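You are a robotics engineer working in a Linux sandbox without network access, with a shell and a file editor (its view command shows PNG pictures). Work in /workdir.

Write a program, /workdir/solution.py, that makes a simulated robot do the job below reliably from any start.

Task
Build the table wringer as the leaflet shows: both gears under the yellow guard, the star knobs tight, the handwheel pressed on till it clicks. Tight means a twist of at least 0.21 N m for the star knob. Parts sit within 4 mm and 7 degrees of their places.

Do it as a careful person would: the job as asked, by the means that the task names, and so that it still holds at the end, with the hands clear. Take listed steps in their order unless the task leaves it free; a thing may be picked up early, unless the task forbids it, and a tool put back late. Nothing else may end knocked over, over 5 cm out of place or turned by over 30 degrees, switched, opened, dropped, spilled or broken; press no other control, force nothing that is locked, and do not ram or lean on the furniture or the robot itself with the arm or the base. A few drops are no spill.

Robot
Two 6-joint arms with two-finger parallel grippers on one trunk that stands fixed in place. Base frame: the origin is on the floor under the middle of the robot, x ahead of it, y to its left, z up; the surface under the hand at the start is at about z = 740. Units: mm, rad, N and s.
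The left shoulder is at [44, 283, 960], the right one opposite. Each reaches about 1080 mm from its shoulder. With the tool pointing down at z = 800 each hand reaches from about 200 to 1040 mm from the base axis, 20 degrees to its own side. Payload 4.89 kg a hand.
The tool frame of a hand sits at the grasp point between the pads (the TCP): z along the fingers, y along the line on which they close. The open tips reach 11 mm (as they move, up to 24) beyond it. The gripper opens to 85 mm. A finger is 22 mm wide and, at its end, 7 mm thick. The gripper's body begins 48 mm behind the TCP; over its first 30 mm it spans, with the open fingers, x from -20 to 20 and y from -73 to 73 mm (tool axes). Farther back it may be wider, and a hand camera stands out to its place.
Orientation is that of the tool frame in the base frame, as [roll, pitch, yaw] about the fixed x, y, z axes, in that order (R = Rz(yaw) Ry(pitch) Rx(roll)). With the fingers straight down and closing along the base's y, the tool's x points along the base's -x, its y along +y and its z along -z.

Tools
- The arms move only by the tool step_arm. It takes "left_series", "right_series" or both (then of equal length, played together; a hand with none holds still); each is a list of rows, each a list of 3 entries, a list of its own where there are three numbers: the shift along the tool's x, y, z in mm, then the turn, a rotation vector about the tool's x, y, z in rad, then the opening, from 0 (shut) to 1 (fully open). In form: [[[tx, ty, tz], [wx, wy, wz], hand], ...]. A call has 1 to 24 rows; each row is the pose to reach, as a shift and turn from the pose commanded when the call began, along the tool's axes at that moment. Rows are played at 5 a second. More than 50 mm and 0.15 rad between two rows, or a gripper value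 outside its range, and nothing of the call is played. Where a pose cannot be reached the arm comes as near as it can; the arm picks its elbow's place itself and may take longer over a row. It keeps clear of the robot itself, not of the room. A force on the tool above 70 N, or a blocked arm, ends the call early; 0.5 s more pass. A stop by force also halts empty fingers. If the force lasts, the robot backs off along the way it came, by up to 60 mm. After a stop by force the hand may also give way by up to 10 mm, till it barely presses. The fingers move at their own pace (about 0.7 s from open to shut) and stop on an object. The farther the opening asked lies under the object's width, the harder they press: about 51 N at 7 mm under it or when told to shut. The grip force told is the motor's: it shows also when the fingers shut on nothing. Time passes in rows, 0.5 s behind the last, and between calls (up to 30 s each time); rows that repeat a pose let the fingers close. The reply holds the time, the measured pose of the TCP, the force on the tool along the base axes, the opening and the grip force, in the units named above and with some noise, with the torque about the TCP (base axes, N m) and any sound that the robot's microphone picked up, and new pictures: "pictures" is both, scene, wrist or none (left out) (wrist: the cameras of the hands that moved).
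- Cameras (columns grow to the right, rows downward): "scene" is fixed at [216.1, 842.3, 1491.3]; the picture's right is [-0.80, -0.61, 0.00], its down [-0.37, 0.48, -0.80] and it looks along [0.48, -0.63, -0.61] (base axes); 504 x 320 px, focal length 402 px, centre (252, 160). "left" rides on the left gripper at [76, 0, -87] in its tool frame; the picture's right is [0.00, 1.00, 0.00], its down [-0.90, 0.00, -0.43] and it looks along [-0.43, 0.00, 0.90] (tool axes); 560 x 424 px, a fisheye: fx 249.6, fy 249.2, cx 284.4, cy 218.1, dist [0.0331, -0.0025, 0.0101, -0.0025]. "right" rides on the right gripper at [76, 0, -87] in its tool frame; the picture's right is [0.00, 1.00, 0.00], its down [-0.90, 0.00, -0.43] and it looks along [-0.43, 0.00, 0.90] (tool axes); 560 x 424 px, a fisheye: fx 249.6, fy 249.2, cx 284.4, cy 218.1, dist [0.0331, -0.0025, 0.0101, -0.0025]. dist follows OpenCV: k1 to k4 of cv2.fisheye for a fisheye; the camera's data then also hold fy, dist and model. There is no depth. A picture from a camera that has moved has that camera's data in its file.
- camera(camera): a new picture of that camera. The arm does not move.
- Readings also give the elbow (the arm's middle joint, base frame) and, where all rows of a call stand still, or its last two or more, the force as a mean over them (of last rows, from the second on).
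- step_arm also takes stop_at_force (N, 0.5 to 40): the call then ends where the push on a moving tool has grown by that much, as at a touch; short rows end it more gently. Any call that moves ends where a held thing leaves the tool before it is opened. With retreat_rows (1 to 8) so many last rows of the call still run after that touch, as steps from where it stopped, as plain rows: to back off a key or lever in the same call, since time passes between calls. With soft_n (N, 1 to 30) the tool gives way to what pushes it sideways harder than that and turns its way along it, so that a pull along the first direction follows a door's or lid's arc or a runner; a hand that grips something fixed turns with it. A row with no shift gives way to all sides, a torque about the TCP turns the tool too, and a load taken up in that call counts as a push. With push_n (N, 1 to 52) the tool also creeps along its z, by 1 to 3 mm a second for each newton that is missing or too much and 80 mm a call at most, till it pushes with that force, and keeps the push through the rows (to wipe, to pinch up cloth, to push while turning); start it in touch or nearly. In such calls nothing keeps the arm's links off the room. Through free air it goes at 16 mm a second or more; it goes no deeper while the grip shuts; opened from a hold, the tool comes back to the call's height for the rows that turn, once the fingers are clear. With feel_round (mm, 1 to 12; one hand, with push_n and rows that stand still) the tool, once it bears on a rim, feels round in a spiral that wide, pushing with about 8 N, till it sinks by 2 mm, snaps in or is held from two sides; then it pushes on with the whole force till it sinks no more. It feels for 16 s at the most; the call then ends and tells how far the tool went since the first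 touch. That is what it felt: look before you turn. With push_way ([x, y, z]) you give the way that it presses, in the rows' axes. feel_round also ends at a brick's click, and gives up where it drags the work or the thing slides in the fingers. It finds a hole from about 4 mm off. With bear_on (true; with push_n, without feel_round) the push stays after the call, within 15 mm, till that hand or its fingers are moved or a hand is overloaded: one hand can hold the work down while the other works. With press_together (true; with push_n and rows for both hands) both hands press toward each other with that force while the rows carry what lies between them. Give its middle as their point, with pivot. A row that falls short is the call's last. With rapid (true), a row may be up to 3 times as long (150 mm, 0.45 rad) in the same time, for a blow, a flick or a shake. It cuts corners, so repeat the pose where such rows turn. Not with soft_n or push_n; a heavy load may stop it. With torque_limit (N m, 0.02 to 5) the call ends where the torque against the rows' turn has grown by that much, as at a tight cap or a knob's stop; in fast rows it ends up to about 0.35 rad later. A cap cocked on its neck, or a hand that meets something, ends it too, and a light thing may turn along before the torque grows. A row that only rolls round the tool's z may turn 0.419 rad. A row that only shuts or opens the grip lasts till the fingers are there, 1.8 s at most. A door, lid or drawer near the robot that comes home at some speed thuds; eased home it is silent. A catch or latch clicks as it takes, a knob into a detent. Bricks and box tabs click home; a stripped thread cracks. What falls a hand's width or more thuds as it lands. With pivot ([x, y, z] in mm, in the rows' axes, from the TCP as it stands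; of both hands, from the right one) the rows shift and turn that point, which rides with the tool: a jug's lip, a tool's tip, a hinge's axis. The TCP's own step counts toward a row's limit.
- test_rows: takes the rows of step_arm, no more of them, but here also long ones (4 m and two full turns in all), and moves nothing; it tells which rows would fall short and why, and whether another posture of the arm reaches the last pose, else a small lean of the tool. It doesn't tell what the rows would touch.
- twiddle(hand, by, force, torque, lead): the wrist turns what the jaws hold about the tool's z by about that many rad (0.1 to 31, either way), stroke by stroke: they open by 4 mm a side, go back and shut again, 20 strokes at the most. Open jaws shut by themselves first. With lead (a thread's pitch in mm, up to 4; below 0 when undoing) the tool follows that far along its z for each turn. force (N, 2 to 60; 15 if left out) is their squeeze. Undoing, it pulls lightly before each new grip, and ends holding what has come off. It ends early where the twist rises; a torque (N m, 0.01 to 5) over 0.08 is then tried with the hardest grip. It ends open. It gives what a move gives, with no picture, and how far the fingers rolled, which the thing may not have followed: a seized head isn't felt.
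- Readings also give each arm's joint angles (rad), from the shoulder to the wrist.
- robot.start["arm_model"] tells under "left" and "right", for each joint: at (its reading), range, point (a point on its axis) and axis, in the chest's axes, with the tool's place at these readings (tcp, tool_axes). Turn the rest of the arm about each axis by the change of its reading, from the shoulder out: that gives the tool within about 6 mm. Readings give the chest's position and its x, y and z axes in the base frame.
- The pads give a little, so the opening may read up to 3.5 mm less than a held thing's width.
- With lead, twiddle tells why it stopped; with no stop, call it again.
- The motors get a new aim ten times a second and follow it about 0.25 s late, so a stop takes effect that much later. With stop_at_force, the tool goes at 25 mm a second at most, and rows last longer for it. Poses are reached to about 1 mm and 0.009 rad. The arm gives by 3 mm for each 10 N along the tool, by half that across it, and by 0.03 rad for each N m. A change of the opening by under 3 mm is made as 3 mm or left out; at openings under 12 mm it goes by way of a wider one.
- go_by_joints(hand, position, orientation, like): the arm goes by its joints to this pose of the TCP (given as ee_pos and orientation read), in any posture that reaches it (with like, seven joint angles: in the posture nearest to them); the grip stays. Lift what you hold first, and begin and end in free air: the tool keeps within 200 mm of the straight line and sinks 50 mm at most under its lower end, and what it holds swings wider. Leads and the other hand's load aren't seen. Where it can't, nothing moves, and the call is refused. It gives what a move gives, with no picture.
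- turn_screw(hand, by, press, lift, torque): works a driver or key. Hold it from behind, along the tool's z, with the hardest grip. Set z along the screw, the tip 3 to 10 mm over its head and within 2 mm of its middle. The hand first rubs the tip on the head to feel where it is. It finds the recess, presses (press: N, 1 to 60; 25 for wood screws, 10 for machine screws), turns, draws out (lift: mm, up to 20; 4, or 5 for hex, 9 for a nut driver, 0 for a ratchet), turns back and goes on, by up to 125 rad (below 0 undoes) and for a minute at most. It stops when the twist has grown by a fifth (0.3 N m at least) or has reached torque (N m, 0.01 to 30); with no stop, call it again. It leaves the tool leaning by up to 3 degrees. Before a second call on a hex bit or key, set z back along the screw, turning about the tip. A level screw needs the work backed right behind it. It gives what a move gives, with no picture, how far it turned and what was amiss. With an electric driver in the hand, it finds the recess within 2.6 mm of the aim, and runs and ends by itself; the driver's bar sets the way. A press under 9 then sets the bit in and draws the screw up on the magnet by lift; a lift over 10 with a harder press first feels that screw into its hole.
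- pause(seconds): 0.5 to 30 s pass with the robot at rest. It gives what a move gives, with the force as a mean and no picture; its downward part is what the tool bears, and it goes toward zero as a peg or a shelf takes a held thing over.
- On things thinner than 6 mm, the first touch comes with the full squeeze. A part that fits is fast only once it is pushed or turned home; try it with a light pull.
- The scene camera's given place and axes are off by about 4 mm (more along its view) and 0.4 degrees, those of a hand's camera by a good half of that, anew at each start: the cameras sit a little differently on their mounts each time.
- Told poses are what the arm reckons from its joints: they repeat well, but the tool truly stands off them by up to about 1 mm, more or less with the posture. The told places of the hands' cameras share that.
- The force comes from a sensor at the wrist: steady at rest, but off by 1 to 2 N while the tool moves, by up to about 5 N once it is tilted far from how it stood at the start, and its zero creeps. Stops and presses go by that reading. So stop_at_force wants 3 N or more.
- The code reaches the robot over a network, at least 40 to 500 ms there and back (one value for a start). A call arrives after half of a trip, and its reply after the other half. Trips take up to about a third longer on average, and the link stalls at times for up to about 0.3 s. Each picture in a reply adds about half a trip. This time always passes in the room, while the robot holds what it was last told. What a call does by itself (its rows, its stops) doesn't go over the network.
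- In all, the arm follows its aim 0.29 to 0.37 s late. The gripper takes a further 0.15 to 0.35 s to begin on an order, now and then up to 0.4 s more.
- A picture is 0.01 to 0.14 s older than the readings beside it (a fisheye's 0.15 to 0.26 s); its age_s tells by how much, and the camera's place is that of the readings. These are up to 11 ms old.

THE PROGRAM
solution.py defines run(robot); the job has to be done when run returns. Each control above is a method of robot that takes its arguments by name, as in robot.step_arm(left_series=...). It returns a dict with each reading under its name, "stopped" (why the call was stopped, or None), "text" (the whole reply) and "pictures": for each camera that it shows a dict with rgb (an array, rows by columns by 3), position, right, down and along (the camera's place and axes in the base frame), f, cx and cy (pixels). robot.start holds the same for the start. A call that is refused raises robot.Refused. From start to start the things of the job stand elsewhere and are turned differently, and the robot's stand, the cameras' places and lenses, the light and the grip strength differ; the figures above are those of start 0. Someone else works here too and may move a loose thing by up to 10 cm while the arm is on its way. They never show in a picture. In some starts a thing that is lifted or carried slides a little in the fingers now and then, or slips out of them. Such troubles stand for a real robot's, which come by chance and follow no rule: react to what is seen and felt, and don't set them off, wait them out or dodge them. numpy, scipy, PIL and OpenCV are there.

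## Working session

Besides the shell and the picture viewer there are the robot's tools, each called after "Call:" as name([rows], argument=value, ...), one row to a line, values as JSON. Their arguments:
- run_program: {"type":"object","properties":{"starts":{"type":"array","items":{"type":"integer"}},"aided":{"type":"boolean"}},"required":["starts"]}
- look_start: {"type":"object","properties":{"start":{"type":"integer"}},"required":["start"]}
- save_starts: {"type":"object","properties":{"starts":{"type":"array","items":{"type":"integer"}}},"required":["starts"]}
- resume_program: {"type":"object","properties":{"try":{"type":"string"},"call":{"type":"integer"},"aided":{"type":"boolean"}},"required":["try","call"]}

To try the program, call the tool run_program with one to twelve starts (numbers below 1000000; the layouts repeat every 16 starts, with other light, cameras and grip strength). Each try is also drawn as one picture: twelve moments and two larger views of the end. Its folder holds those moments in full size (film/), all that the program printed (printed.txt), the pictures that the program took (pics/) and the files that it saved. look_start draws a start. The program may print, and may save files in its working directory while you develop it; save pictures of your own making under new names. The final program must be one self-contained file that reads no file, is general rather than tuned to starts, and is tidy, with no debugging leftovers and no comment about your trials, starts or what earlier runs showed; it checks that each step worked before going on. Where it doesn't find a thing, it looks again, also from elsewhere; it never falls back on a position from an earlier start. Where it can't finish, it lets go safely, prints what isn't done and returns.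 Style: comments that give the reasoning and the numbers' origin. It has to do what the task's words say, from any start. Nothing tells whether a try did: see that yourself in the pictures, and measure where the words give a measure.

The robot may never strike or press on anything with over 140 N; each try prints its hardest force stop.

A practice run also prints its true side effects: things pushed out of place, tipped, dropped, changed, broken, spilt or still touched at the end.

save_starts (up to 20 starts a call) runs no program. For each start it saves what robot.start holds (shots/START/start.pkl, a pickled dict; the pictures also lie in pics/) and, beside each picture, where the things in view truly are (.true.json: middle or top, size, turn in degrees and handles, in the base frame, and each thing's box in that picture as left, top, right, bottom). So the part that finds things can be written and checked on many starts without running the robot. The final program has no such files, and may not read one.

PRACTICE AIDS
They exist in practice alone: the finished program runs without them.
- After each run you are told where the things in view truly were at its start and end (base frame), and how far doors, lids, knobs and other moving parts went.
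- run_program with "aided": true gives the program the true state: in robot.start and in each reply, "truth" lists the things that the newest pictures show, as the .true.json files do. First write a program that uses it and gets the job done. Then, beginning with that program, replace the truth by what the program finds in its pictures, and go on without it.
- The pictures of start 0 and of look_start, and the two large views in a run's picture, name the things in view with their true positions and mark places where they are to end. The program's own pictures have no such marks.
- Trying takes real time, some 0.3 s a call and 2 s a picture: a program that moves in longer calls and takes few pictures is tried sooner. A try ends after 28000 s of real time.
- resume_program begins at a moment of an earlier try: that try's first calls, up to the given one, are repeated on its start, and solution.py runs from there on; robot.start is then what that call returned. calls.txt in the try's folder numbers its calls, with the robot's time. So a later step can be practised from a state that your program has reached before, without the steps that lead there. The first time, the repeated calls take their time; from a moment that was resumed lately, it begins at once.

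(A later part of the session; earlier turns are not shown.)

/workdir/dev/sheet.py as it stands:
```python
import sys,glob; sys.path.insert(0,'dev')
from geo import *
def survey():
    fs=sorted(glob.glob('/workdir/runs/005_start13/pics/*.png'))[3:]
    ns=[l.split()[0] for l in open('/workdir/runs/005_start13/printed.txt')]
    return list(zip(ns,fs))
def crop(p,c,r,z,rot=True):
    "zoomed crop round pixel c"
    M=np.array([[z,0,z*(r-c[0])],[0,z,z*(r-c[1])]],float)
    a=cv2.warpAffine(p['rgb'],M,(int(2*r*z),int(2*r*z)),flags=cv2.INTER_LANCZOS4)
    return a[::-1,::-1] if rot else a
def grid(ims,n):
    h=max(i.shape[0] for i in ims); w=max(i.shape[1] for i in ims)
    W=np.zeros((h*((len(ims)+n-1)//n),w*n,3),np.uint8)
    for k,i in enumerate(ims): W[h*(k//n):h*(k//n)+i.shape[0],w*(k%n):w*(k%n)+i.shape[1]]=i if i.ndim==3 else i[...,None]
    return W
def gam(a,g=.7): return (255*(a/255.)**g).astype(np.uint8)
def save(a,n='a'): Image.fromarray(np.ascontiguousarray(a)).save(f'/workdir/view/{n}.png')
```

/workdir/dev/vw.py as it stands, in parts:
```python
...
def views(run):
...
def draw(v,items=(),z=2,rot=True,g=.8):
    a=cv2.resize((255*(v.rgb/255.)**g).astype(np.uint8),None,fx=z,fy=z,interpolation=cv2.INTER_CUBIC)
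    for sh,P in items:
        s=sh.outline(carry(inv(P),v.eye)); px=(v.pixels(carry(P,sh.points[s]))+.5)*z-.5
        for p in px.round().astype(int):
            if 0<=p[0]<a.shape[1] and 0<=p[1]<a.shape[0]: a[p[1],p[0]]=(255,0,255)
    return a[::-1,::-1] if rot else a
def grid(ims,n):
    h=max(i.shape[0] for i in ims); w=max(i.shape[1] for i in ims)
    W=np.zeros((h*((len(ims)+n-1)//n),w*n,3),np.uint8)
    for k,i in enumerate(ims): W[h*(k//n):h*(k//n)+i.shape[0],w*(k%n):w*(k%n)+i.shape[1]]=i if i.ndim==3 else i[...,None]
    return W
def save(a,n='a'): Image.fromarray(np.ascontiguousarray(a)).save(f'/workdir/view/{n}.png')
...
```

```bash
cd /workdir/dev; cat e7.py e8.py e9.py; cat t8.py t11.py
```

```text
def run(robot):
    room=restore(robot,'014_start13',396); robot=room.robot; room.table_edge=587
    get=lambda k:[p for p in room.things if getattr(p,'kind',0) is k and p.seat is None]; F=get(FRAME)[0]
    arm=room.right; W=get(WHEEL)[0]; park(room,room.left); V=[]
    W.pose=on_table(699.4,-266.6,-91*DEG,51.3)
    grip=[g for g in WHEEL.holds if (W.pose@g.pose)[0,0]<0][0]
    take(room,arm,W,grip,W.pose)
    seat=shift(148.2,0,65)@turn(X*50*DEG)
    at=lambda d:F.pose@shift(X*d)@seat@inv(arm.in_hand)
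    E=lambda:(shift(-seat[:3,3])@inv(F.pose)@W.pose)[:3,3]
    room.travel(arm,at(45)); sight(room,arm,F); arm.line(at(24)); sight(room,arm,F); arm.line(at(22)); print(E())
    arm.line(at(-3),4,stop_at_force=9); print('touch',E()); rep(arm,'touch'); tr(robot,F,'wheel')
    way=lambda:(arm.aim[:3,:3].T@-F.pose[:3,0]).tolist()
    arm.play([arm.aim]*5,push_n=10,push_way=way()); arm.aim=arm.pose; print('push10',E()); rep(arm,'push'); arm.look(); tr(robot,F,'red handwheel')
    arm.load=None; arm.grip(26); arm.line(arm.behind(arm.aim)); arm.look(); tr(robot,F,'red handwheel')
    arm.asked=0
    a=58*DEG
    def press(d):
        P=shift(154.9+d,0,65)@turn(Y*(np.pi+a))@shift(-Z*tip_reach(0))
        return F.pose@P@shift(X*-10)
    print(six(press(0)),arm.joints(press(0)),press(0)[:3,:3])
    room.travel(arm,press(50)); arm.look(); tr(robot,F,'red handwheel'); checkpoint(room)
    D=lambda:twist(inv(F.pose)@arm.pose)[:3]-twist(inv(F.pose)@press(0))[:3]
    arm.line(press(14)); arm.line(press(-3),4,stop_at_force=7); print('touch',D()); rep(arm,'touch'); arm.look(); tr(robot,F,'red handwheel')
    for n in (12,17,22,27,32,38,45):
        arm.play([arm.aim]*5,push_n=n,push_way=way()); arm.aim=arm.pose; print('push',n,D()); rep(arm,'push'); arm.look(); tr(robot,F,'red handwheel','frame')
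        if 'click' in arm.reply['text']: print(arm.reply['text']); break
    arm.line(press(40)); arm.look(); tr(robot,F,'red handwheel','frame'); checkpoint(room)
REST_SHAPE=Shape([box(span(9.5,s*69),span(55.7),(0,8.5)) for s in BOTH]+[box(span(9.5,s*69),span(4.5,u*y),(8.5,13.5)) for s in BOTH for u in BOTH for y in(13,51.2)]+[box(span(59.5),span(11.5),(0,4))],1.5)
def both(room,ways,**o):
    r=room.robot.step_arm(**{a.side+'_series':a.rows(w) for a,w in zip(room.arms,ways)},**o)
    ok=True
    for a,w in zip(room.arms,ways): a.reply=r; ok&=a.after(r,w)
    return ok
def pinch(s,a,b,c,side):
    z=np.array([-s*np.sin(a),0,-np.cos(a)]); u=np.array([-s*np.cos(a),0,np.sin(a)]); x=side*Y
    P=shift(-z*tip_reach(0)-7*u); P[:3,:3]=np.c_[x,np.cross(z,x),z]
    return shift(s*100,c,4.5)@turn(-X*side*b)@P
def run(robot):
    room=restore(robot,'014_start13',396); robot=room.robot; room.table_edge=587
    get=lambda k:[p for p in room.things if getattr(p,'kind',0) is k and p.seat is None]; F=get(FRAME)[0]
    rest=[t for t in room.things if not isinstance(t,Part)][0]; rest.shape=REST_SHAPE; rest.pose=on_table(663.7,-7.6,-90.2*DEG)
    get(WHEEL)[0].pose=on_table(699.4,-266.6,-91*DEG,51.3)
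    for far,a,b,c in((1,50,12,8),(-1,45,0,0)):
        B=min(get(BOARD),key=lambda p:-p.pose[1,3])
        spot=on_table(rest.pose[0,3]+10,rest.pose[1,3]+27,yaw_of(F.pose),13.5)
        cost,arm,grip,start,goal=room.choose(B,spot@BOARD.copies,np.zeros(2),LIFT); print('== relay',arm.side,cost)
        take(room,arm,B,grip,start); T=goal@inv(arm.in_hand); room.travel(arm,shift(Z*LIFT)@T); arm.line(shift(Z*8)@T)
        arm.line(shift(-Z*2)@T,5,stop_at_force=5); print(' set',six(inv(goal)@B.pose),arm.force)
        arm.load=None; arm.grip(grip.width+PLAY); B.pose=spot; arm.line(arm.behind(arm.aim)); park(room,arm)
        G=[pinch(s,a*DEG,b*DEG,c*far,-1) for s in BOTH]
        seat=shift(0,far*63,72)
        for arm,g,s in zip(room.arms,G,BOTH):
            print(arm.side,[ (arm.strain(P@g).round(2),room.gaps(arm,arm.joints((P@g)[None]),0,[B],alone=True).round(1)) for P in(spot,F.pose@shift(Z*120)@seat,F.pose@shift(Z*50)@seat,F.pose@seat)])
            arm.asked=0; room.travel(arm,spot@shift(s*25,0,25)@g)
        V=[a_.look() for a_ in room.arms]
        B.pose,f=fit(B.shape,spot,V,[3,3,1,.002,.002,.03],(6,4,3,2,1.5)); print('board',six(inv(spot)@B.pose),f); tr(robot,F,'feed')
        both(room,[between(arm.aim,B.pose@shift(s*4,0,0)@g,15) for arm,g,s in zip(room.arms,G,BOTH)])
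        def show(tag):
            print(tag,robot.n,robot.t,room.left.reply['stopped'],{x:v for x,v in room.left.reply.items() if not x.startswith(('left_','right_','left joints','right joints','chest','pictures','truth','text','stopped','taken'))})
            for arm,g in zip(room.arms,G): print('    ',arm.side,six(inv(seat)@inv(F.pose)@arm.pose@inv(g)),arm.force@F.pose[:3,:3])
        def move(ds,step=25,**o):
            for arm in room.arms: arm.aim=arm.pose
            n=int(max(map(norm,ds))/step)+1
            return both(room,[[shift(d*min(1,(i+1)/n))@arm.aim for i in range(n+1)] for arm,d in zip(room.arms,ds)],press_together=True,push_n=12,**o)
        show('near'); move([0*Z]*2); show('pressed'); move([0*Z]*2); show('pressed'); move([40*Z]*2); show('lifted')
        room.left.reply=robot.pause(seconds=3)
        for arm in room.arms: arm.read(room.left.reply)
        show('paused')
        H=[inv(g) for g in G]; FP=[F.pose,F.pose]
        def sight2(frame):
            for i,(arm,s) in enumerate(zip(room.arms,BOTH)):
                v=arm.look(); P=arm.pose@H[i]; others=[t for t in room.things if t is not B]
                Q,g=fit(B.shape,P,[v],[1.5,1.5,1.5,.05,.02,.02],(6,4,3,2,1.5),others,axes=P@shift(s*90,0,4)); H[i]=inv(arm.pose)@Q; B.pose=Q
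                print('  sight',v.call,arm.side,'board',six(shift(-s*80,0,0)@inv(P)@Q@shift(s*80,0,0)),round(g,2))
                if frame:
                    Q,f=fit(F.shape,FP[i],[v],[2,2,.7,.001,.001,.01],(5,3,2,1.5),[t for t in room.things if t is not F]); print('      frame',six(inv(F.pose)@Q),round(f,2)); FP[i]=Q
            tr(robot,F,'feed')
        def goto(h,dy=0,**o):
            ds=[carry(FP[i]@seat,np.array([s*80,dy,h]))-carry(arm.pose@H[i],np.array([s*80,0,0])) for i,(arm,s) in enumerate(zip(room.arms,BOTH))]
            e=F.pose[:3,0]; m=(ds[0]+ds[1])@e/2; print('  goto',h,[d@F.pose[:3,:3] for d in ds])
            return move([d+e*(m-d@e) for d in ds],**o)
        sight2(False)
        if far>0:
            move([(TABLE+205-room.left.pose[2,3]+room.left.pose[2,3]-B.pose[2,3])*Z]*2); show('up'); goto(133,3); show('over')
        else:
            move([(TABLE+110-B.pose[2,3])*Z]*2); show('up')
        goto(32,2); show('hover'); sight2(True); goto(16); show('low'); sight2(True); goto(14); show('low2')
        checkpoint(room)
        goto(7,step=3); show('entered'); tr(robot,F,'feed'); sight2(True)
        move([-6*Z]*2,step=3); show('seated')
        for arm in room.arms: arm.aim=arm.pose
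        both(room,[between(arm.aim,shift(F.pose[:3,0]*s*25+Z*10)@arm.aim,10) for arm,s in zip(room.arms,BOTH)]); show('off')
        for arm in room.arms: arm.look()
        tr(robot,F,'feed'); B.seat=seat; B.pose=F.pose@seat
        for arm in room.arms: park(room,arm)
        checkpoint(room)
_after=Arm.after
def after(arm,reply,poses):
    d=_after(arm,reply,poses); o=twist(inv(arm.aim)@arm.pose); arm.robot.log.write(f'     off {arm.side} {o[:3].round(1)} {(o[3:]*1000).round()} n={len(poses)}\n')
    if d and norm(arm.force)<3: arm.aim=arm.aim@untwist(.7*o)
    return d
Arm.after=after
def run(robot):
    room=restore(robot,'014_start13',396); robot=room.robot; room.table_edge=587
    get=lambda k:[p for p in room.things if getattr(p,'kind',0) is k and p.seat is None]; F=get(FRAME)[0]
    part=get(KNOB)[0]; seat=shift(115,-STUD_Y,162)
    spot=on_table(660,110,0)
    cost,arm,grip,start,goal=room.choose(part,np.array([spot@turn(Z*a*30*DEG) for a in range(12)]),np.zeros(12),LIFT,fitting=False)
    take(room,arm,part,grip,start); T=goal@inv(arm.in_hand); room.travel(arm,shift(Z*LIFT)@T); arm.line(shift(Z*8)@T)
    arm.line(shift(-Z*2)@T,5,stop_at_force=5); arm.load=None; arm.grip(grip.width+PLAY); part.pose=goal; arm.line(arm.behind(arm.aim))
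    arm=room.right; hold=KNOB.holds; KNOB.holds=[g for g in grips(Y,(0,0,12.5),31.5,4,[15]) if g.pose[0,0]>0]
    grip=KNOB.holds[0]; print(six(grip.pose))
    c=[(a,(F.pose@seat@turn(Z*a*DEG)@grip.pose)[0,2]) for a in range(0,360,5)]; mid=max(c,key=lambda x:x[1])[0]
    rel=seat@turn(Z*(mid+60)*DEG)
    cost,arm,grip,start,goal=room.choose(part,(F.pose@rel)[None],np.zeros(1),30,[arm])
    print([arm.strain(F.pose@rel@turn(-Z*a*DEG)@grip.pose) for a in(0,60,120)],[room.gaps(arm,arm.joints((F.pose@rel@turn(-Z*a*DEG)@grip.pose)[None]),42,[part],alone=True) for a in(0,60,120)])
    take(room,arm,part,grip,start)
    if arm.squeeze<10:
        arm.load=None; part.pose=[from_truth(t).pose for t in robot.truth if 'knob' in t['name'] and t['centre'][2]<800][0]
        cost,arm,grip,start,goal=room.choose(part,(F.pose@rel)[None],np.zeros(1),30,[arm]); take(room,arm,part,grip,start)
    at=lambda h: F.pose@shift(Z*h)@rel@inv(arm.in_hand)
    E=lambda:(shift(-seat[:3,3])@inv(F.pose)@part.pose)[:3,3]
    room.travel(arm,at(30)); sight(room,arm,F); arm.line(at(17)); print(E())
    arm.line(at(3),3,stop_at_force=5); print(' touch',E()); rep(arm,'touch')
    way=(arm.aim[:3,:3].T@-Z).tolist()
    arm.play([arm.aim]*6,push_n=6,push_way=way); arm.aim=arm.pose; print(' push',E()); rep(arm,'push')
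    if E()[2]>9: arm.play([arm.aim]*2,push_n=8,feel_round=3,push_way=way); arm.aim=arm.pose; print(' feel',E()); rep(arm,'feel')
    checkpoint(room); tr(robot,F,'knob')
    h=E()[2]; c=part.pose[:3,3].copy(); T0=arm.aim; total=0; arm.load=None
    def spun(a): return shift(-Z*min(6.4,total/(2*np.pi)))@about(c,turn(-Z*a))@T0
    def tq():
        return round(arm.reply['right_moment'][2]+np.cross((arm.pose[:3,3]-c)/1000,arm.force)[2],3)
    for i in range(24):
        fast=bool(total<27); n=6 if fast else 14
        t0=robot.t
        arm.asked=29.5; ok=arm.play([spun(0)]+[spun(120*DEG*(k+1)/n) for k in range(n)]+[spun(120*DEG)]*fast,torque_limit=.3,**({'rapid':True} if fast else {}))
        a=(yaw_of(T0)-yaw_of(arm.pose))%(2*np.pi); total+=a
        print(i,robot.n,ok,round(a/DEG),round(total,1),'f',arm.force,'tq',tq(),arm.opening,arm.squeeze,arm.reply['stopped'],arm.reply.get('heard'),round(robot.t-t0,1))
        if not ok: break
        arm.asked=41; arm.play([arm.aim]+[spun(120*DEG*(5-k)/6) for k in range(6)],rapid=True)
        print('     back',round((yaw_of(T0)-yaw_of(arm.pose))/DEG,1),arm.force,tq(),round(robot.t-t0,1))
        if i in(0,1,5,12): arm.look(); tr(robot,F,'knob')
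    arm.look(); tr(robot,F,'knob'); checkpoint(room)
    for k in range(14):
        if k==7: arm.grip(0)
        arm.line(about(c,turn(-Z*.03))@arm.aim); print('more',k,round(((yaw_of(T0)-yaw_of(arm.pose))%(2*np.pi))/DEG,1),arm.force,tq(),arm.opening,arm.reply.get('heard'))
    arm.look(); tr(robot,F,'knob')
    arm.grip(42); arm.line(arm.behind(arm.aim)); arm.look(); tr(robot,F,'knob','frame')
from lib import *
import pickle,time
from lay import things
class R: pass
NAMES={'black pressure block':BLACK,'drip pan':PAN,'star knob':KNOB,'red spring':SPRING,'yellow gear guard':GUARD,'blue roller':BLUE,'bronze bearing block':BRONZE,'top bar':BAR,'feed board':BOARD,'cream roller':CREAM,'wringer frame':FRAME}
def from_truth(t):
    k=NAMES[t['name']]; yaw=t['yaw']*DEG-(np.pi/2 if 'roller' in t['name'] else 0)
    P=on_table(*t['centre'][:2],yaw,k.rest); return Part(k,P@shift(-k.shape.middle*[1,1,0]))
def load(s):
    r=R(); r.start=pickle.load(open(f'/workdir/shots/{s}/start.pkl','rb')); room=Room(r)
    room.things=[from_truth(t) for t in things(s)]; return room
if __name__=='__main__':
  for s in range(16):
    room=load(s); F=[t for t in room.things if t.kind is FRAME][0]
    steps=[(BRONZE,shift(-115,0,SILL),130),(BRONZE,shift(115,0,SILL),130),(PAN,shift(0,0,13),50),(CREAM,shift(0,0,64),140),(BLUE,shift(0,0,100.5),100),(BLACK,shift(-115,0,109),60),(BLACK,shift(115,0,109),60),(SPRING,shift(-115,0,128),40),(SPRING,shift(115,0,128),40),(GUARD,shift(-141,0,35),100),(BAR,shift(0,0,150),40)]
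    out=[]; t0=time.time()
    for k,seat,rise in steps:
        ps=[p for p in room.things if p.kind is k and p.seat is None]
        drops=[0,3,20,35,50,66] if k is BRONZE else [0,3]
        goals=np.array([F.pose@shift(Z*d)@seat@c for d in drops for c in k.copies]); pr=np.repeat(drops,len(k.copies))/40
        res=[(room.choose(p,goals,pr,rise),p) for p in ps]; ok=[x for x in res if x[0]]
        if ok:
            b,p=min(ok,key=lambda x:x[0][0]); T=b[4]@b[2].pose
            out.append(f"{k.name[:4]}:{b[1].side[0]}{b[0]:.1f}/{np.degrees(np.arccos(-T[2,2])):.0f}"+(f"d{b[4][2,3]-TABLE-SILL:.0f}" if k is BRONZE else ''))
        else: p=ps[0]; out.append(k.name[:4]+':---')
        p.seat=seat; p.pose=F.pose@seat
    print(s,F.pose[:2,3].round(),round(yaw_of(F.pose)/DEG),' '.join(out),f'{time.time()-t0:.0f}s',flush=True)
from vw import *
from lay import things
class R: pass
def start(s):
    r=R(); r.start=pickle.load(open(f'/workdir/shots/{s}/start.pkl','rb')); room=Room(r)
    return room,[View(r.start['pictures'][a.side],a) for a in room.arms]
def top(v,z=TABLE,k=4,xs=(400,1200),ys=(-800,900)):
    gx,gy=np.meshgrid(np.arange(xs[1],xs[0],-k),np.arange(ys[1],ys[0],-k),indexing='ij')
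    P=np.dstack([gx,gy,np.full(gx.shape,z)]).astype(float); px=v.pixels(P)
    return sample(v.smooth,px),sample(v.clear,px)>.99
if __name__=='__main__':
    ims=[]
    for s in range(16):
        room,V=start(s); (a,m),(b,n)=top(V[0]),top(V[1])
        m[:,225:]&=~n[:,225:]; im=np.where(m[...,None],a,b*n[...,None]).astype(np.uint8).copy()
        for x in(500,600,700): cv2.line(im,(0,(1200-x)//4),(12,(1200-x)//4),(255,0,0)); cv2.line(im,(200,(1200-x)//4),(204,(1200-x)//4),(255,0,0))
        cv2.putText(im,str(s),(5,20),0,.6,(255,255,0),2); ims.append(im)
    save(grid(ims,4))
```

Call:
run_program(starts=[24,25,26,27,28,29,30,31], aided=true)

```text
start 24: the program ran to its end; ended at 70 s after 35 calls; force stops 0; side effects: none; picture: runs/024_start24/film.png
truly, at the start (base frame, mm): wringer frame middle [960.0, -125.0, 827.0], turned -85.0 degrees; drip pan middle [968.0, 266.0, 748.0], turned 7.0 degrees; bronze bearing block middle [746.0, 460.0, 750.0], turned -167.0 degrees; black pressure block middle [743.0, -379.0, 754.0], turned 82.0 degrees; red spring middle [886.0, 486.0, 750.0], turned 50.0 degrees; bronze bearing block middle [806.0, 223.0, 750.0], turned 28.0 degrees; black pressure block middle [771.0, -551.0, 754.0], turned 99.0 degrees; red spring middle [707.0, 192.0, 750.0], turned 12.0 degrees; cream roller middle [787.0, 4.0, 766.0], turned 2.0 degrees; blue roller middle [722.0, 15.0, 766.0], turned 2.0 degrees; feed board middle [911.0, -351.0, 756.0], turned 3.0 degrees; feed board middle [916.0, -441.0, 756.0], turned 3.0 degrees; yellow gear guard middle [811.0, 286.0, 784.0], turned -106.0 degrees; top bar middle [894.0, 372.0, 746.0], turned -3.0 degrees; star knob middle [882.0, 181.0, 749.0], turned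 -120.0 degrees; star knob middle [698.0, 284.0, 749.0], turned 60.0 degrees
truly, at the end (base frame, mm): wringer frame middle [960.0, -125.0, 827.0], turned -85.0 degrees; drip pan middle [968.0, 266.0, 748.0], turned 7.0 degrees; bronze bearing block middle [746.0, 460.0, 750.0], turned -167.0 degrees; black pressure block middle [743.0, -379.0, 754.0], turned 82.0 degrees; red spring middle [886.0, 486.0, 750.0], turned 50.0 degrees; bronze bearing block middle [806.0, 223.0, 750.0], turned 28.0 degrees; black pressure block middle [771.0, -551.0, 754.0], turned 99.0 degrees; red spring middle [707.0, 192.0, 750.0], turned 12.0 degrees; cream roller middle [787.0, 4.0, 766.0], turned 2.0 degrees; blue roller middle [722.0, 15.0, 766.0], turned 2.0 degrees; feed board middle [911.0, -351.0, 756.0], turned 3.0 degrees; feed board middle [916.0, -441.0, 756.0], turned 3.0 degrees; yellow gear guard middle [811.0, 286.0, 784.0], turned -106.0 degrees; top bar middle [894.0, 372.0, 746.0], turned -3.0 degrees; star knob middle [882.0, 181.0, 749.0], turned -120.0 degrees; star knob middle [698.0, 284.0, 749.0], turned 60.0 degrees
left 5 frame [960.6, -140.4, 740.8, -0.1, 0.2, -85.5] 0.6708654194404683 mount [-5.57 -0.97 -4.48 -0.37  0.25  1.06]
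right 6 frame [960.8, -141.0, 739.6, -0.4, -0.1, -85.6] 0.6574403774672828 mount [-1.6  -1.6  -0.78 -0.77  0.77 -0.66]

start 25: the program ran to its end; ended at 61 s after 35 calls; force stops 0; side effects: none; picture: runs/024_start25/film.png
truly, at the start (base frame, mm): wringer frame middle [855.0, -107.0, 827.0], turned -94.0 degrees; drip pan middle [896.0, 275.0, 748.0], turned 174.0 degrees; bronze bearing block middle [891.0, 490.0, 750.0], turned 100.0 degrees; black pressure block middle [694.0, -293.0, 754.0], turned 77.0 degrees; red spring middle [768.0, 292.0, 750.0], turned -49.0 degrees; bronze bearing block middle [867.0, 100.0, 750.0], turned 18.0 degrees; black pressure block middle [801.0, -624.0, 754.0], turned -155.0 degrees; red spring middle [701.0, 375.0, 750.0], turned -154.0 degrees; cream roller middle [708.0, -64.0, 766.0], turned -6.0 degrees; blue roller middle [646.0, -43.0, 766.0], turned -6.0 degrees; feed board middle [971.0, -397.0, 756.0], turned 10.0 degrees; feed board middle [986.0, -486.0, 756.0], turned 10.0 degrees; yellow gear guard middle [776.0, 160.0, 784.0], turned -91.0 degrees; top bar middle [859.0, 377.0, 746.0], turned 0.0 degrees; star knob middle [755.0, 220.0, 749.0], turned 46.0 degrees; star knob middle [680.0, 147.0, 749.0], turned -154.0 degrees
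truly, at the end (base frame, mm): wringer frame middle [855.0, -107.0, 827.0], turned -94.0 degrees; drip pan middle [896.0, 275.0, 748.0], turned 174.0 degrees; bronze bearing block middle [891.0, 490.0, 750.0], turned 100.0 degrees; black pressure block middle [694.0, -293.0, 754.0], turned 77.0 degrees; red spring middle [768.0, 292.0, 750.0], turned -49.0 degrees; bronze bearing block middle [867.0, 100.0, 750.0], turned 18.0 degrees; black pressure block middle [801.0, -624.0, 754.0], turned -155.0 degrees; red spring middle [701.0, 375.0, 750.0], turned -154.0 degrees; cream roller middle [708.0, -64.0, 766.0], turned -6.0 degrees; blue roller middle [646.0, -43.0, 766.0], turned -6.0 degrees; feed board middle [971.0, -397.0, 756.0], turned 10.0 degrees; feed board middle [986.0, -486.0, 756.0], turned 10.0 degrees; yellow gear guard middle [776.0, 160.0, 784.0], turned -91.0 degrees; top bar middle [859.0, 377.0, 746.0], turned 0.0 degrees; star knob middle [755.0, 220.0, 749.0], turned 46.0 degrees; star knob middle [680.0, 147.0, 749.0], turned -154.0 degrees
left 5 frame [854.4, -122.3, 742.1, -0.1, -0.0, -94.4] 0.5816183960875838 mount [-0.23  0.23 -2.69 -0.13  1.21 -0.87]
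right 6 frame [853.1, -122.2, 741.8, -0.1, -0.0, -94.2] 0.5571101322451273 mount [ 1.41  0.53 -2.44 -0.03  0.16 -0.14]

start 26: the program ran to its end; ended at 65 s after 35 calls; force stops 0; side effects: none; picture: runs/024_start26/film.png
truly, at the start (base frame, mm): wringer frame middle [879.0, -77.0, 827.0], turned -78.0 degrees; drip pan middle [825.0, 356.0, 748.0], turned 2.0 degrees; bronze bearing block middle [853.0, 211.0, 750.0], turned -15.0 degrees; black pressure block middle [740.0, -488.0, 754.0], turned -152.0 degrees; red spring middle [644.0, 401.0, 750.0], turned -52.0 degrees; bronze bearing block middle [753.0, 509.0, 750.0], turned -18.0 degrees; black pressure block middle [660.0, -362.0, 754.0], turned 77.0 degrees; red spring middle [737.0, 239.0, 750.0], turned -10.0 degrees; cream roller middle [706.0, -14.0, 766.0], turned 6.0 degrees; blue roller middle [641.0, -7.0, 766.0], turned 6.0 degrees; feed board middle [880.0, -318.0, 756.0], turned 18.0 degrees; feed board middle [907.0, -404.0, 756.0], turned 18.0 degrees; yellow gear guard middle [939.0, 195.0, 784.0], turned -155.0 degrees; top bar middle [930.0, 504.0, 746.0], turned -156.0 degrees; star knob middle [712.0, 447.0, 749.0], turned 143.0 degrees; star knob middle [647.0, 292.0, 749.0], turned -94.0 degrees
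truly, at the end (base frame, mm): wringer frame middle [879.0, -77.0, 827.0], turned -78.0 degrees; drip pan middle [825.0, 356.0, 748.0], turned 2.0 degrees; bronze bearing block middle [853.0, 211.0, 750.0], turned -15.0 degrees; black pressure block middle [740.0, -488.0, 754.0], turned -152.0 degrees; red spring middle [644.0, 401.0, 750.0], turned -52.0 degrees; bronze bearing block middle [753.0, 509.0, 750.0], turned -18.0 degrees; black pressure block middle [660.0, -362.0, 754.0], turned 77.0 degrees; red spring middle [737.0, 239.0, 750.0], turned -10.0 degrees; cream roller middle [706.0, -14.0, 766.0], turned 6.0 degrees; blue roller middle [641.0, -7.0, 766.0], turned 6.0 degrees; feed board middle [880.0, -318.0, 756.0], turned 18.0 degrees; feed board middle [907.0, -404.0, 756.0], turned 18.0 degrees; yellow gear guard middle [939.0, 195.0, 784.0], turned -155.0 degrees; top bar middle [930.0, 504.0, 746.0], turned -156.0 degrees; star knob middle [712.0, 447.0, 749.0], turned 143.0 degrees; star knob middle [647.0, 292.0, 749.0], turned -94.0 degrees
left 5 frame [882.1, -92.2, 739.2, 0.1, 0.1, -78.1] 0.766051206056111 mount [-0.49  0.73 -3.31 -0.29  0.44 -0.45]
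right 6 frame [883.8, -91.7, 741.3, 0.1, -0.1, -78.0] 0.6834474694622003 mount [ 0.2   0.02  1.41 -0.76  0.25  0.47]

start 27: the program ran to its end; ended at 62 s after 35 calls; force stops 0; side effects: none; picture: runs/024_start27/film.png
truly, at the start (base frame, mm): wringer frame middle [907.0, 82.0, 827.0], turned -104.0 degrees; drip pan middle [714.0, 391.0, 748.0], turned -14.0 degrees; bronze bearing block middle [942.0, 339.0, 750.0], turned 108.0 degrees; black pressure block middle [615.0, -291.0, 754.0], turned -131.0 degrees; red spring middle [970.0, 275.0, 750.0], turned -127.0 degrees; bronze bearing block middle [652.0, 627.0, 750.0], turned 95.0 degrees; black pressure block middle [708.0, -435.0, 754.0], turned -69.0 degrees; red spring middle [804.0, 656.0, 750.0], turned 48.0 degrees; cream roller middle [746.0, 97.0, 766.0], turned -1.0 degrees; blue roller middle [682.0, 112.0, 766.0], turned -1.0 degrees; feed board middle [934.0, -234.0, 756.0], turned 23.0 degrees; feed board middle [969.0, -317.0, 756.0], turned 23.0 degrees; yellow gear guard middle [986.0, 476.0, 784.0], turned -106.0 degrees; top bar middle [812.0, 514.0, 746.0], turned -7.0 degrees; star knob middle [621.0, 532.0, 749.0], turned -137.0 degrees; star knob middle [681.0, 303.0, 749.0], turned 121.0 degrees
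truly, at the end (base frame, mm): wringer frame middle [907.0, 82.0, 827.0], turned -104.0 degrees; drip pan middle [714.0, 391.0, 748.0], turned -14.0 degrees; bronze bearing block middle [942.0, 339.0, 750.0], turned 108.0 degrees; black pressure block middle [615.0, -291.0, 754.0], turned -131.0 degrees; red spring middle [970.0, 275.0, 750.0], turned -127.0 degrees; bronze bearing block middle [652.0, 627.0, 750.0], turned 95.0 degrees; black pressure block middle [708.0, -435.0, 754.0], turned -69.0 degrees; red spring middle [804.0, 656.0, 750.0], turned 48.0 degrees; cream roller middle [746.0, 97.0, 766.0], turned -1.0 degrees; blue roller middle [682.0, 112.0, 766.0], turned -1.0 degrees; feed board middle [934.0, -234.0, 756.0], turned 23.0 degrees; feed board middle [969.0, -317.0, 756.0], turned 23.0 degrees; yellow gear guard middle [986.0, 476.0, 784.0], turned -106.0 degrees; top bar middle [812.0, 514.0, 746.0], turned -7.0 degrees; star knob middle [621.0, 532.0, 749.0], turned -137.0 degrees; star knob middle [681.0, 303.0, 749.0], turned 121.0 degrees
left 6 frame [902.9, 67.5, 739.0, -0.1, 0.3, -104.5] 0.6544015685103303 mount [-2.15 -1.69 -4.27 -1.55 -0.3   0.96]
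right 5 frame [904.0, 67.1, 740.1, -0.1, 0.0, -104.4] 0.7307309559566498 mount [-2.57  0.27  1.12 -0.27 -0.04 -0.26]

start 28: the program ran to its end; ended at 74 s after 35 calls; force stops 0; side effects: none; picture: runs/024_start28/film.png
truly, at the start (base frame, mm): wringer frame middle [889.0, -110.0, 827.0], turned -83.0 degrees; drip pan middle [917.0, 264.0, 748.0], turned 3.0 degrees; bronze bearing block middle [823.0, 107.0, 750.0], turned 35.0 degrees; black pressure block middle [676.0, -475.0, 754.0], turned 50.0 degrees; red spring middle [769.0, 199.0, 750.0], turned -76.0 degrees; bronze bearing block middle [835.0, 344.0, 750.0], turned 152.0 degrees; black pressure block middle [667.0, -207.0, 754.0], turned 62.0 degrees; red spring middle [762.0, 245.0, 750.0], turned 62.0 degrees; cream roller middle [735.0, 21.0, 766.0], turned 3.0 degrees; blue roller middle [670.0, 31.0, 766.0], turned 3.0 degrees; feed board middle [904.0, -363.0, 756.0], turned 24.0 degrees; feed board middle [941.0, -446.0, 756.0], turned 24.0 degrees; yellow gear guard middle [1079.0, 155.0, 784.0], turned -42.0 degrees; top bar middle [829.0, 472.0, 746.0], turned -161.0 degrees; star knob middle [650.0, 234.0, 749.0], turned 179.0 degrees; star knob middle [653.0, 349.0, 749.0], turned -50.0 degrees
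truly, at the end (base frame, mm): wringer frame middle [889.0, -110.0, 827.0], turned -83.0 degrees; drip pan middle [917.0, 264.0, 748.0], turned 3.0 degrees; bronze bearing block middle [823.0, 107.0, 750.0], turned 35.0 degrees; black pressure block middle [676.0, -475.0, 754.0], turned 50.0 degrees; red spring middle [769.0, 199.0, 750.0], turned -76.0 degrees; bronze bearing block middle [835.0, 344.0, 750.0], turned 152.0 degrees; black pressure block middle [667.0, -207.0, 754.0], turned 62.0 degrees; red spring middle [762.0, 245.0, 750.0], turned 62.0 degrees; cream roller middle [735.0, 21.0, 766.0], turned 3.0 degrees; blue roller middle [670.0, 31.0, 766.0], turned 3.0 degrees; feed board middle [904.0, -363.0, 756.0], turned 24.0 degrees; feed board middle [941.0, -446.0, 756.0], turned 24.0 degrees; yellow gear guard middle [1079.0, 155.0, 784.0], turned -42.0 degrees; top bar middle [829.0, 472.0, 746.0], turned -161.0 degrees; star knob middle [650.0, 234.0, 749.0], turned 179.0 degrees; star knob middle [653.0, 349.0, 749.0], turned -50.0 degrees
left 5 frame [890.2, -125.0, 740.4, -0.0, 0.0, -83.1] 0.6944384190664379 mount [-1.3  -0.05 -3.47  0.54  0.51 -0.18]
right 6 frame [890.6, -125.7, 739.5, -0.2, -0.0, -83.3] 0.6334390227189046 mount [ 0.14 -2.03  3.03  0.    0.56  0.49]

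start 29: the program ran to its end; ended at 83 s after 37 calls; force stops 0; side effects: none; picture: runs/024_start29/film.png
truly, at the start (base frame, mm): wringer frame middle [851.0, -24.0, 827.0], turned -87.0 degrees; drip pan middle [938.0, 333.0, 748.0], turned -14.0 degrees; bronze bearing block middle [829.0, 245.0, 750.0], turned 141.0 degrees; black pressure block middle [784.0, -543.0, 754.0], turned -157.0 degrees; red spring middle [687.0, 231.0, 750.0], turned -79.0 degrees; bronze bearing block middle [1015.0, -16.0, 750.0], turned -122.0 degrees; black pressure block middle [723.0, -444.0, 754.0], turned 1.0 degrees; red spring middle [619.0, 224.0, 750.0], turned -4.0 degrees; cream roller middle [695.0, -7.0, 766.0], turned -1.0 degrees; blue roller middle [632.0, 7.0, 766.0], turned -1.0 degrees; feed board middle [937.0, -295.0, 756.0], turned 3.0 degrees; feed board middle [941.0, -385.0, 756.0], turned 3.0 degrees; yellow gear guard middle [972.0, 160.0, 784.0], turned -6.0 degrees; top bar middle [828.0, 489.0, 746.0], turned -161.0 degrees; star knob middle [769.0, 209.0, 749.0], turned 135.0 degrees; star knob middle [641.0, 531.0, 749.0], turned 71.0 degrees
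truly, at the end (base frame, mm): wringer frame middle [851.0, -24.0, 827.0], turned -87.0 degrees; drip pan middle [938.0, 333.0, 748.0], turned -14.0 degrees; bronze bearing block middle [829.0, 245.0, 750.0], turned 141.0 degrees; black pressure block middle [784.0, -543.0, 754.0], turned -157.0 degrees; red spring middle [687.0, 231.0, 750.0], turned -79.0 degrees; bronze bearing block middle [1015.0, -16.0, 750.0], turned -122.0 degrees; black pressure block middle [723.0, -444.0, 754.0], turned 1.0 degrees; red spring middle [619.0, 224.0, 750.0], turned -4.0 degrees; cream roller middle [695.0, -7.0, 766.0], turned -1.0 degrees; blue roller middle [632.0, 7.0, 766.0], turned -1.0 degrees; feed board middle [937.0, -295.0, 756.0], turned 3.0 degrees; feed board middle [941.0, -385.0, 756.0], turned 3.0 degrees; yellow gear guard middle [972.0, 160.0, 784.0], turned -6.0 degrees; top bar middle [828.0, 489.0, 746.0], turned -161.0 degrees; star knob middle [769.0, 209.0, 749.0], turned 135.0 degrees; red handwheel middle [699.0, -280.0, 793.0], turned 179.0 degrees
left 6 frame [851.9, -39.6, 740.9, -0.1, 0.0, -86.9] 0.7199949343694595 mount [-0.52 -1.71 -2.56 -0.82  0.4   0.04]
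right 6 frame [851.3, -39.1, 740.1, -0.2, -0.1, -86.6] 0.7237810827064245 mount [-0.9   0.3  -1.3  -0.56  0.67 -0.96]

start 30: the program ran to its end; ended at 65 s after 35 calls; force stops 0; side effects: none; picture: runs/024_start30/film.png
truly, at the start (base frame, mm): wringer frame middle [868.0, -65.0, 827.0], turned 98.0 degrees; drip pan middle [841.0, 529.0, 748.0], turned -11.0 degrees; bronze bearing block middle [901.0, 293.0, 750.0], turned 32.0 degrees; black pressure block middle [669.0, -490.0, 754.0], turned -62.0 degrees; red spring middle [662.0, 228.0, 750.0], turned 61.0 degrees; bronze bearing block middle [804.0, 166.0, 750.0], turned 148.0 degrees; black pressure block middle [654.0, -382.0, 754.0], turned -110.0 degrees; red spring middle [625.0, 351.0, 750.0], turned 174.0 degrees; cream roller middle [716.0, 0.0, 766.0], turned -4.0 degrees; blue roller middle [653.0, 17.0, 766.0], turned -4.0 degrees; feed board middle [896.0, -308.0, 756.0], turned 21.0 degrees; feed board middle [928.0, -392.0, 756.0], turned 21.0 degrees; yellow gear guard middle [887.0, 214.0, 784.0], turned 41.0 degrees; top bar middle [838.0, 420.0, 746.0], turned -1.0 degrees; star knob middle [817.0, 251.0, 749.0], turned 174.0 degrees; star knob middle [707.0, 231.0, 749.0], turned -94.0 degrees
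truly, at the end (base frame, mm): wringer frame middle [868.0, -65.0, 827.0], turned 98.0 degrees; drip pan middle [841.0, 529.0, 748.0], turned -11.0 degrees; bronze bearing block middle [901.0, 293.0, 750.0], turned 32.0 degrees; black pressure block middle [669.0, -490.0, 754.0], turned -62.0 degrees; red spring middle [662.0, 228.0, 750.0], turned 61.0 degrees; bronze bearing block middle [804.0, 166.0, 750.0], turned 148.0 degrees; black pressure block middle [654.0, -382.0, 754.0], turned -110.0 degrees; red spring middle [625.0, 351.0, 750.0], turned 174.0 degrees; cream roller middle [716.0, 0.0, 766.0], turned -4.0 degrees; blue roller middle [653.0, 17.0, 766.0], turned -4.0 degrees; feed board middle [896.0, -308.0, 756.0], turned 21.0 degrees; feed board middle [928.0, -392.0, 756.0], turned 21.0 degrees; yellow gear guard middle [887.0, 214.0, 784.0], turned 41.0 degrees; top bar middle [838.0, 420.0, 746.0], turned -1.0 degrees; star knob middle [817.0, 251.0, 749.0], turned 174.0 degrees; star knob middle [707.0, 231.0, 749.0], turned -94.0 degrees
left 5 frame [865.7, -50.4, 741.0, -0.1, -0.0, 98.2] 0.6764570433737443 mount [-0.86  0.57 -2.17  0.04  0.79  0.24]
right 6 frame [866.2, -50.3, 740.2, -0.2, 0.0, 98.3] 0.590462382910167 mount [ 1.48 -0.68  1.24 -0.16  0.09  0.17]

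start 31: the program ran to its end; ended at 75 s after 38 calls; force stops 0; side effects: none; picture: runs/024_start31/film.png
truly, at the start (base frame, mm): wringer frame middle [848.0, 12.0, 827.0], turned -91.0 degrees; drip pan middle [862.0, 337.0, 748.0], turned -4.0 degrees; bronze bearing block middle [670.0, 187.0, 750.0], turned 116.0 degrees; black pressure block middle [664.0, -191.0, 754.0], turned 68.0 degrees; red spring middle [886.0, 199.0, 750.0], turned 64.0 degrees; bronze bearing block middle [993.0, 1.0, 750.0], turned 99.0 degrees; black pressure block middle [655.0, -298.0, 754.0], turned 90.0 degrees; red spring middle [767.0, 239.0, 750.0], turned 3.0 degrees; cream roller middle [721.0, -3.0, 766.0], turned 0.0 degrees; blue roller middle [657.0, 11.0, 766.0], turned 0.0 degrees; feed board middle [908.0, -341.0, 756.0], turned -21.0 degrees; feed board middle [875.0, -425.0, 756.0], turned -21.0 degrees; yellow gear guard middle [1008.0, 185.0, 784.0], turned 160.0 degrees; top bar middle [943.0, 421.0, 746.0], turned 2.0 degrees; star knob middle [775.0, 427.0, 749.0], turned -10.0 degrees; star knob middle [670.0, 361.0, 749.0], turned 160.0 degrees
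truly, at the end (base frame, mm): wringer frame middle [848.0, 12.0, 827.0], turned -91.0 degrees; drip pan middle [862.0, 337.0, 748.0], turned -4.0 degrees; bronze bearing block middle [670.0, 187.0, 750.0], turned 116.0 degrees; black pressure block middle [664.0, -191.0, 754.0], turned 68.0 degrees; red spring middle [886.0, 199.0, 750.0], turned 64.0 degrees; bronze bearing block middle [993.0, 1.0, 750.0], turned 99.0 degrees; black pressure block middle [655.0, -298.0, 754.0], turned 90.0 degrees; red spring middle [767.0, 239.0, 750.0], turned 3.0 degrees; cream roller middle [721.0, -3.0, 766.0], turned 0.0 degrees; blue roller middle [657.0, 11.0, 766.0], turned 0.0 degrees; feed board middle [908.0, -341.0, 756.0], turned -21.0 degrees; feed board middle [875.0, -425.0, 756.0], turned -21.0 degrees; yellow gear guard middle [1008.0, 185.0, 784.0], turned 160.0 degrees; top bar middle [943.0, 421.0, 746.0], turned 2.0 degrees; star knob middle [775.0, 427.0, 749.0], turned -10.0 degrees; star knob middle [670.0, 361.0, 749.0], turned 160.0 degrees
left 6 frame [847.2, -2.8, 741.0, -0.1, -0.1, -90.8] 0.7370099961282148 mount [-1.86 -1.79  1.45 -0.42 -0.54  1.01]
right 6 frame [848.1, -1.9, 740.7, 0.0, -0.1, -90.6] 0.6872706465056037 mount [-1.53  0.72  0.77 -0.34 -0.3   0.57]
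```

```bash
cd /workdir/dev; cat > t13.py <<'E'
from vw import *
import sys
def run_of(s): return f'023_start{s}' if s<24 else f'024_start{s}'
if __name__=='__main__':
    ims=[]
    for s in map(int,sys.argv[1:]):
        V=views(run_of(s))
        ims+=[draw(v,[],.75,g=1) for v in V[:4]]
    save(grid(ims,4))
E
python t13.py 16 17 21 23; cat lay.py | head -30
```

```text
from sheet import *
def things(s):
    T={}
    for c in ['scene','left','right']:
        for t in json.load(open(f'/workdir/shots/{s}/pics/000_{c}.true.json'))['things']:
            T[(t['name'],tuple(t['centre']))]=t
    return [T[k] for k in sorted(T)]
if __name__=='__main__':
    ims=[];k=.35
    col={'frame':(60,140,90),'pan':(150,150,150),'bronze':(200,120,20),'black':(0,0,0),'spring':(255,0,0),'cream':(220,200,140),'blue':(40,90,220),'guard':(240,200,0),'bar':(0,110,50),'knob':(90,0,120),'board':(200,130,70)}
    for s in range(16):
        im=np.full((250,480,3),255,np.uint8)
        P=lambda x,y:(int((750-y)*k),int((1200-x)*k))
        for x in range(500,1200,100): cv2.line(im,P(x,750),P(x,-650),(225,225,225))
        for y in range(-600,800,100): cv2.line(im,P(500,y),P(1200,y),(225,225,225) if y else (160,160,160))
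        for t in things(s):
            c=next((v for n,v in col.items() if n in t['name']),(255,0,255))
            a=np.radians(t['yaw']); sx,sy=t['size'][:2]
            if 'roller' in t['name']: sx,sy=36,t['size'][2]
            if 'leaf' in t['name']: print(s,t)
            pts=[P(t['centre'][0]+u*sx/2*np.cos(a)-v*sy/2*np.sin(a),t['centre'][1]+u*sx/2*np.sin(a)+v*sy/2*np.cos(a)) for u,v in((1,1),(1,-1),(-1,-1),(-1,1))]
            cv2.fillPoly(im,[np.array(pts)],c)
        cv2.putText(im,str(s),(5,20),0,.6,(0,0,0),2); cv2.rectangle(im,(0,0),(479,249),(0,0,0))
        ims.append(im)
    save(grid(ims,4),'a')
    print({t['name'] for t in things(0)})
```

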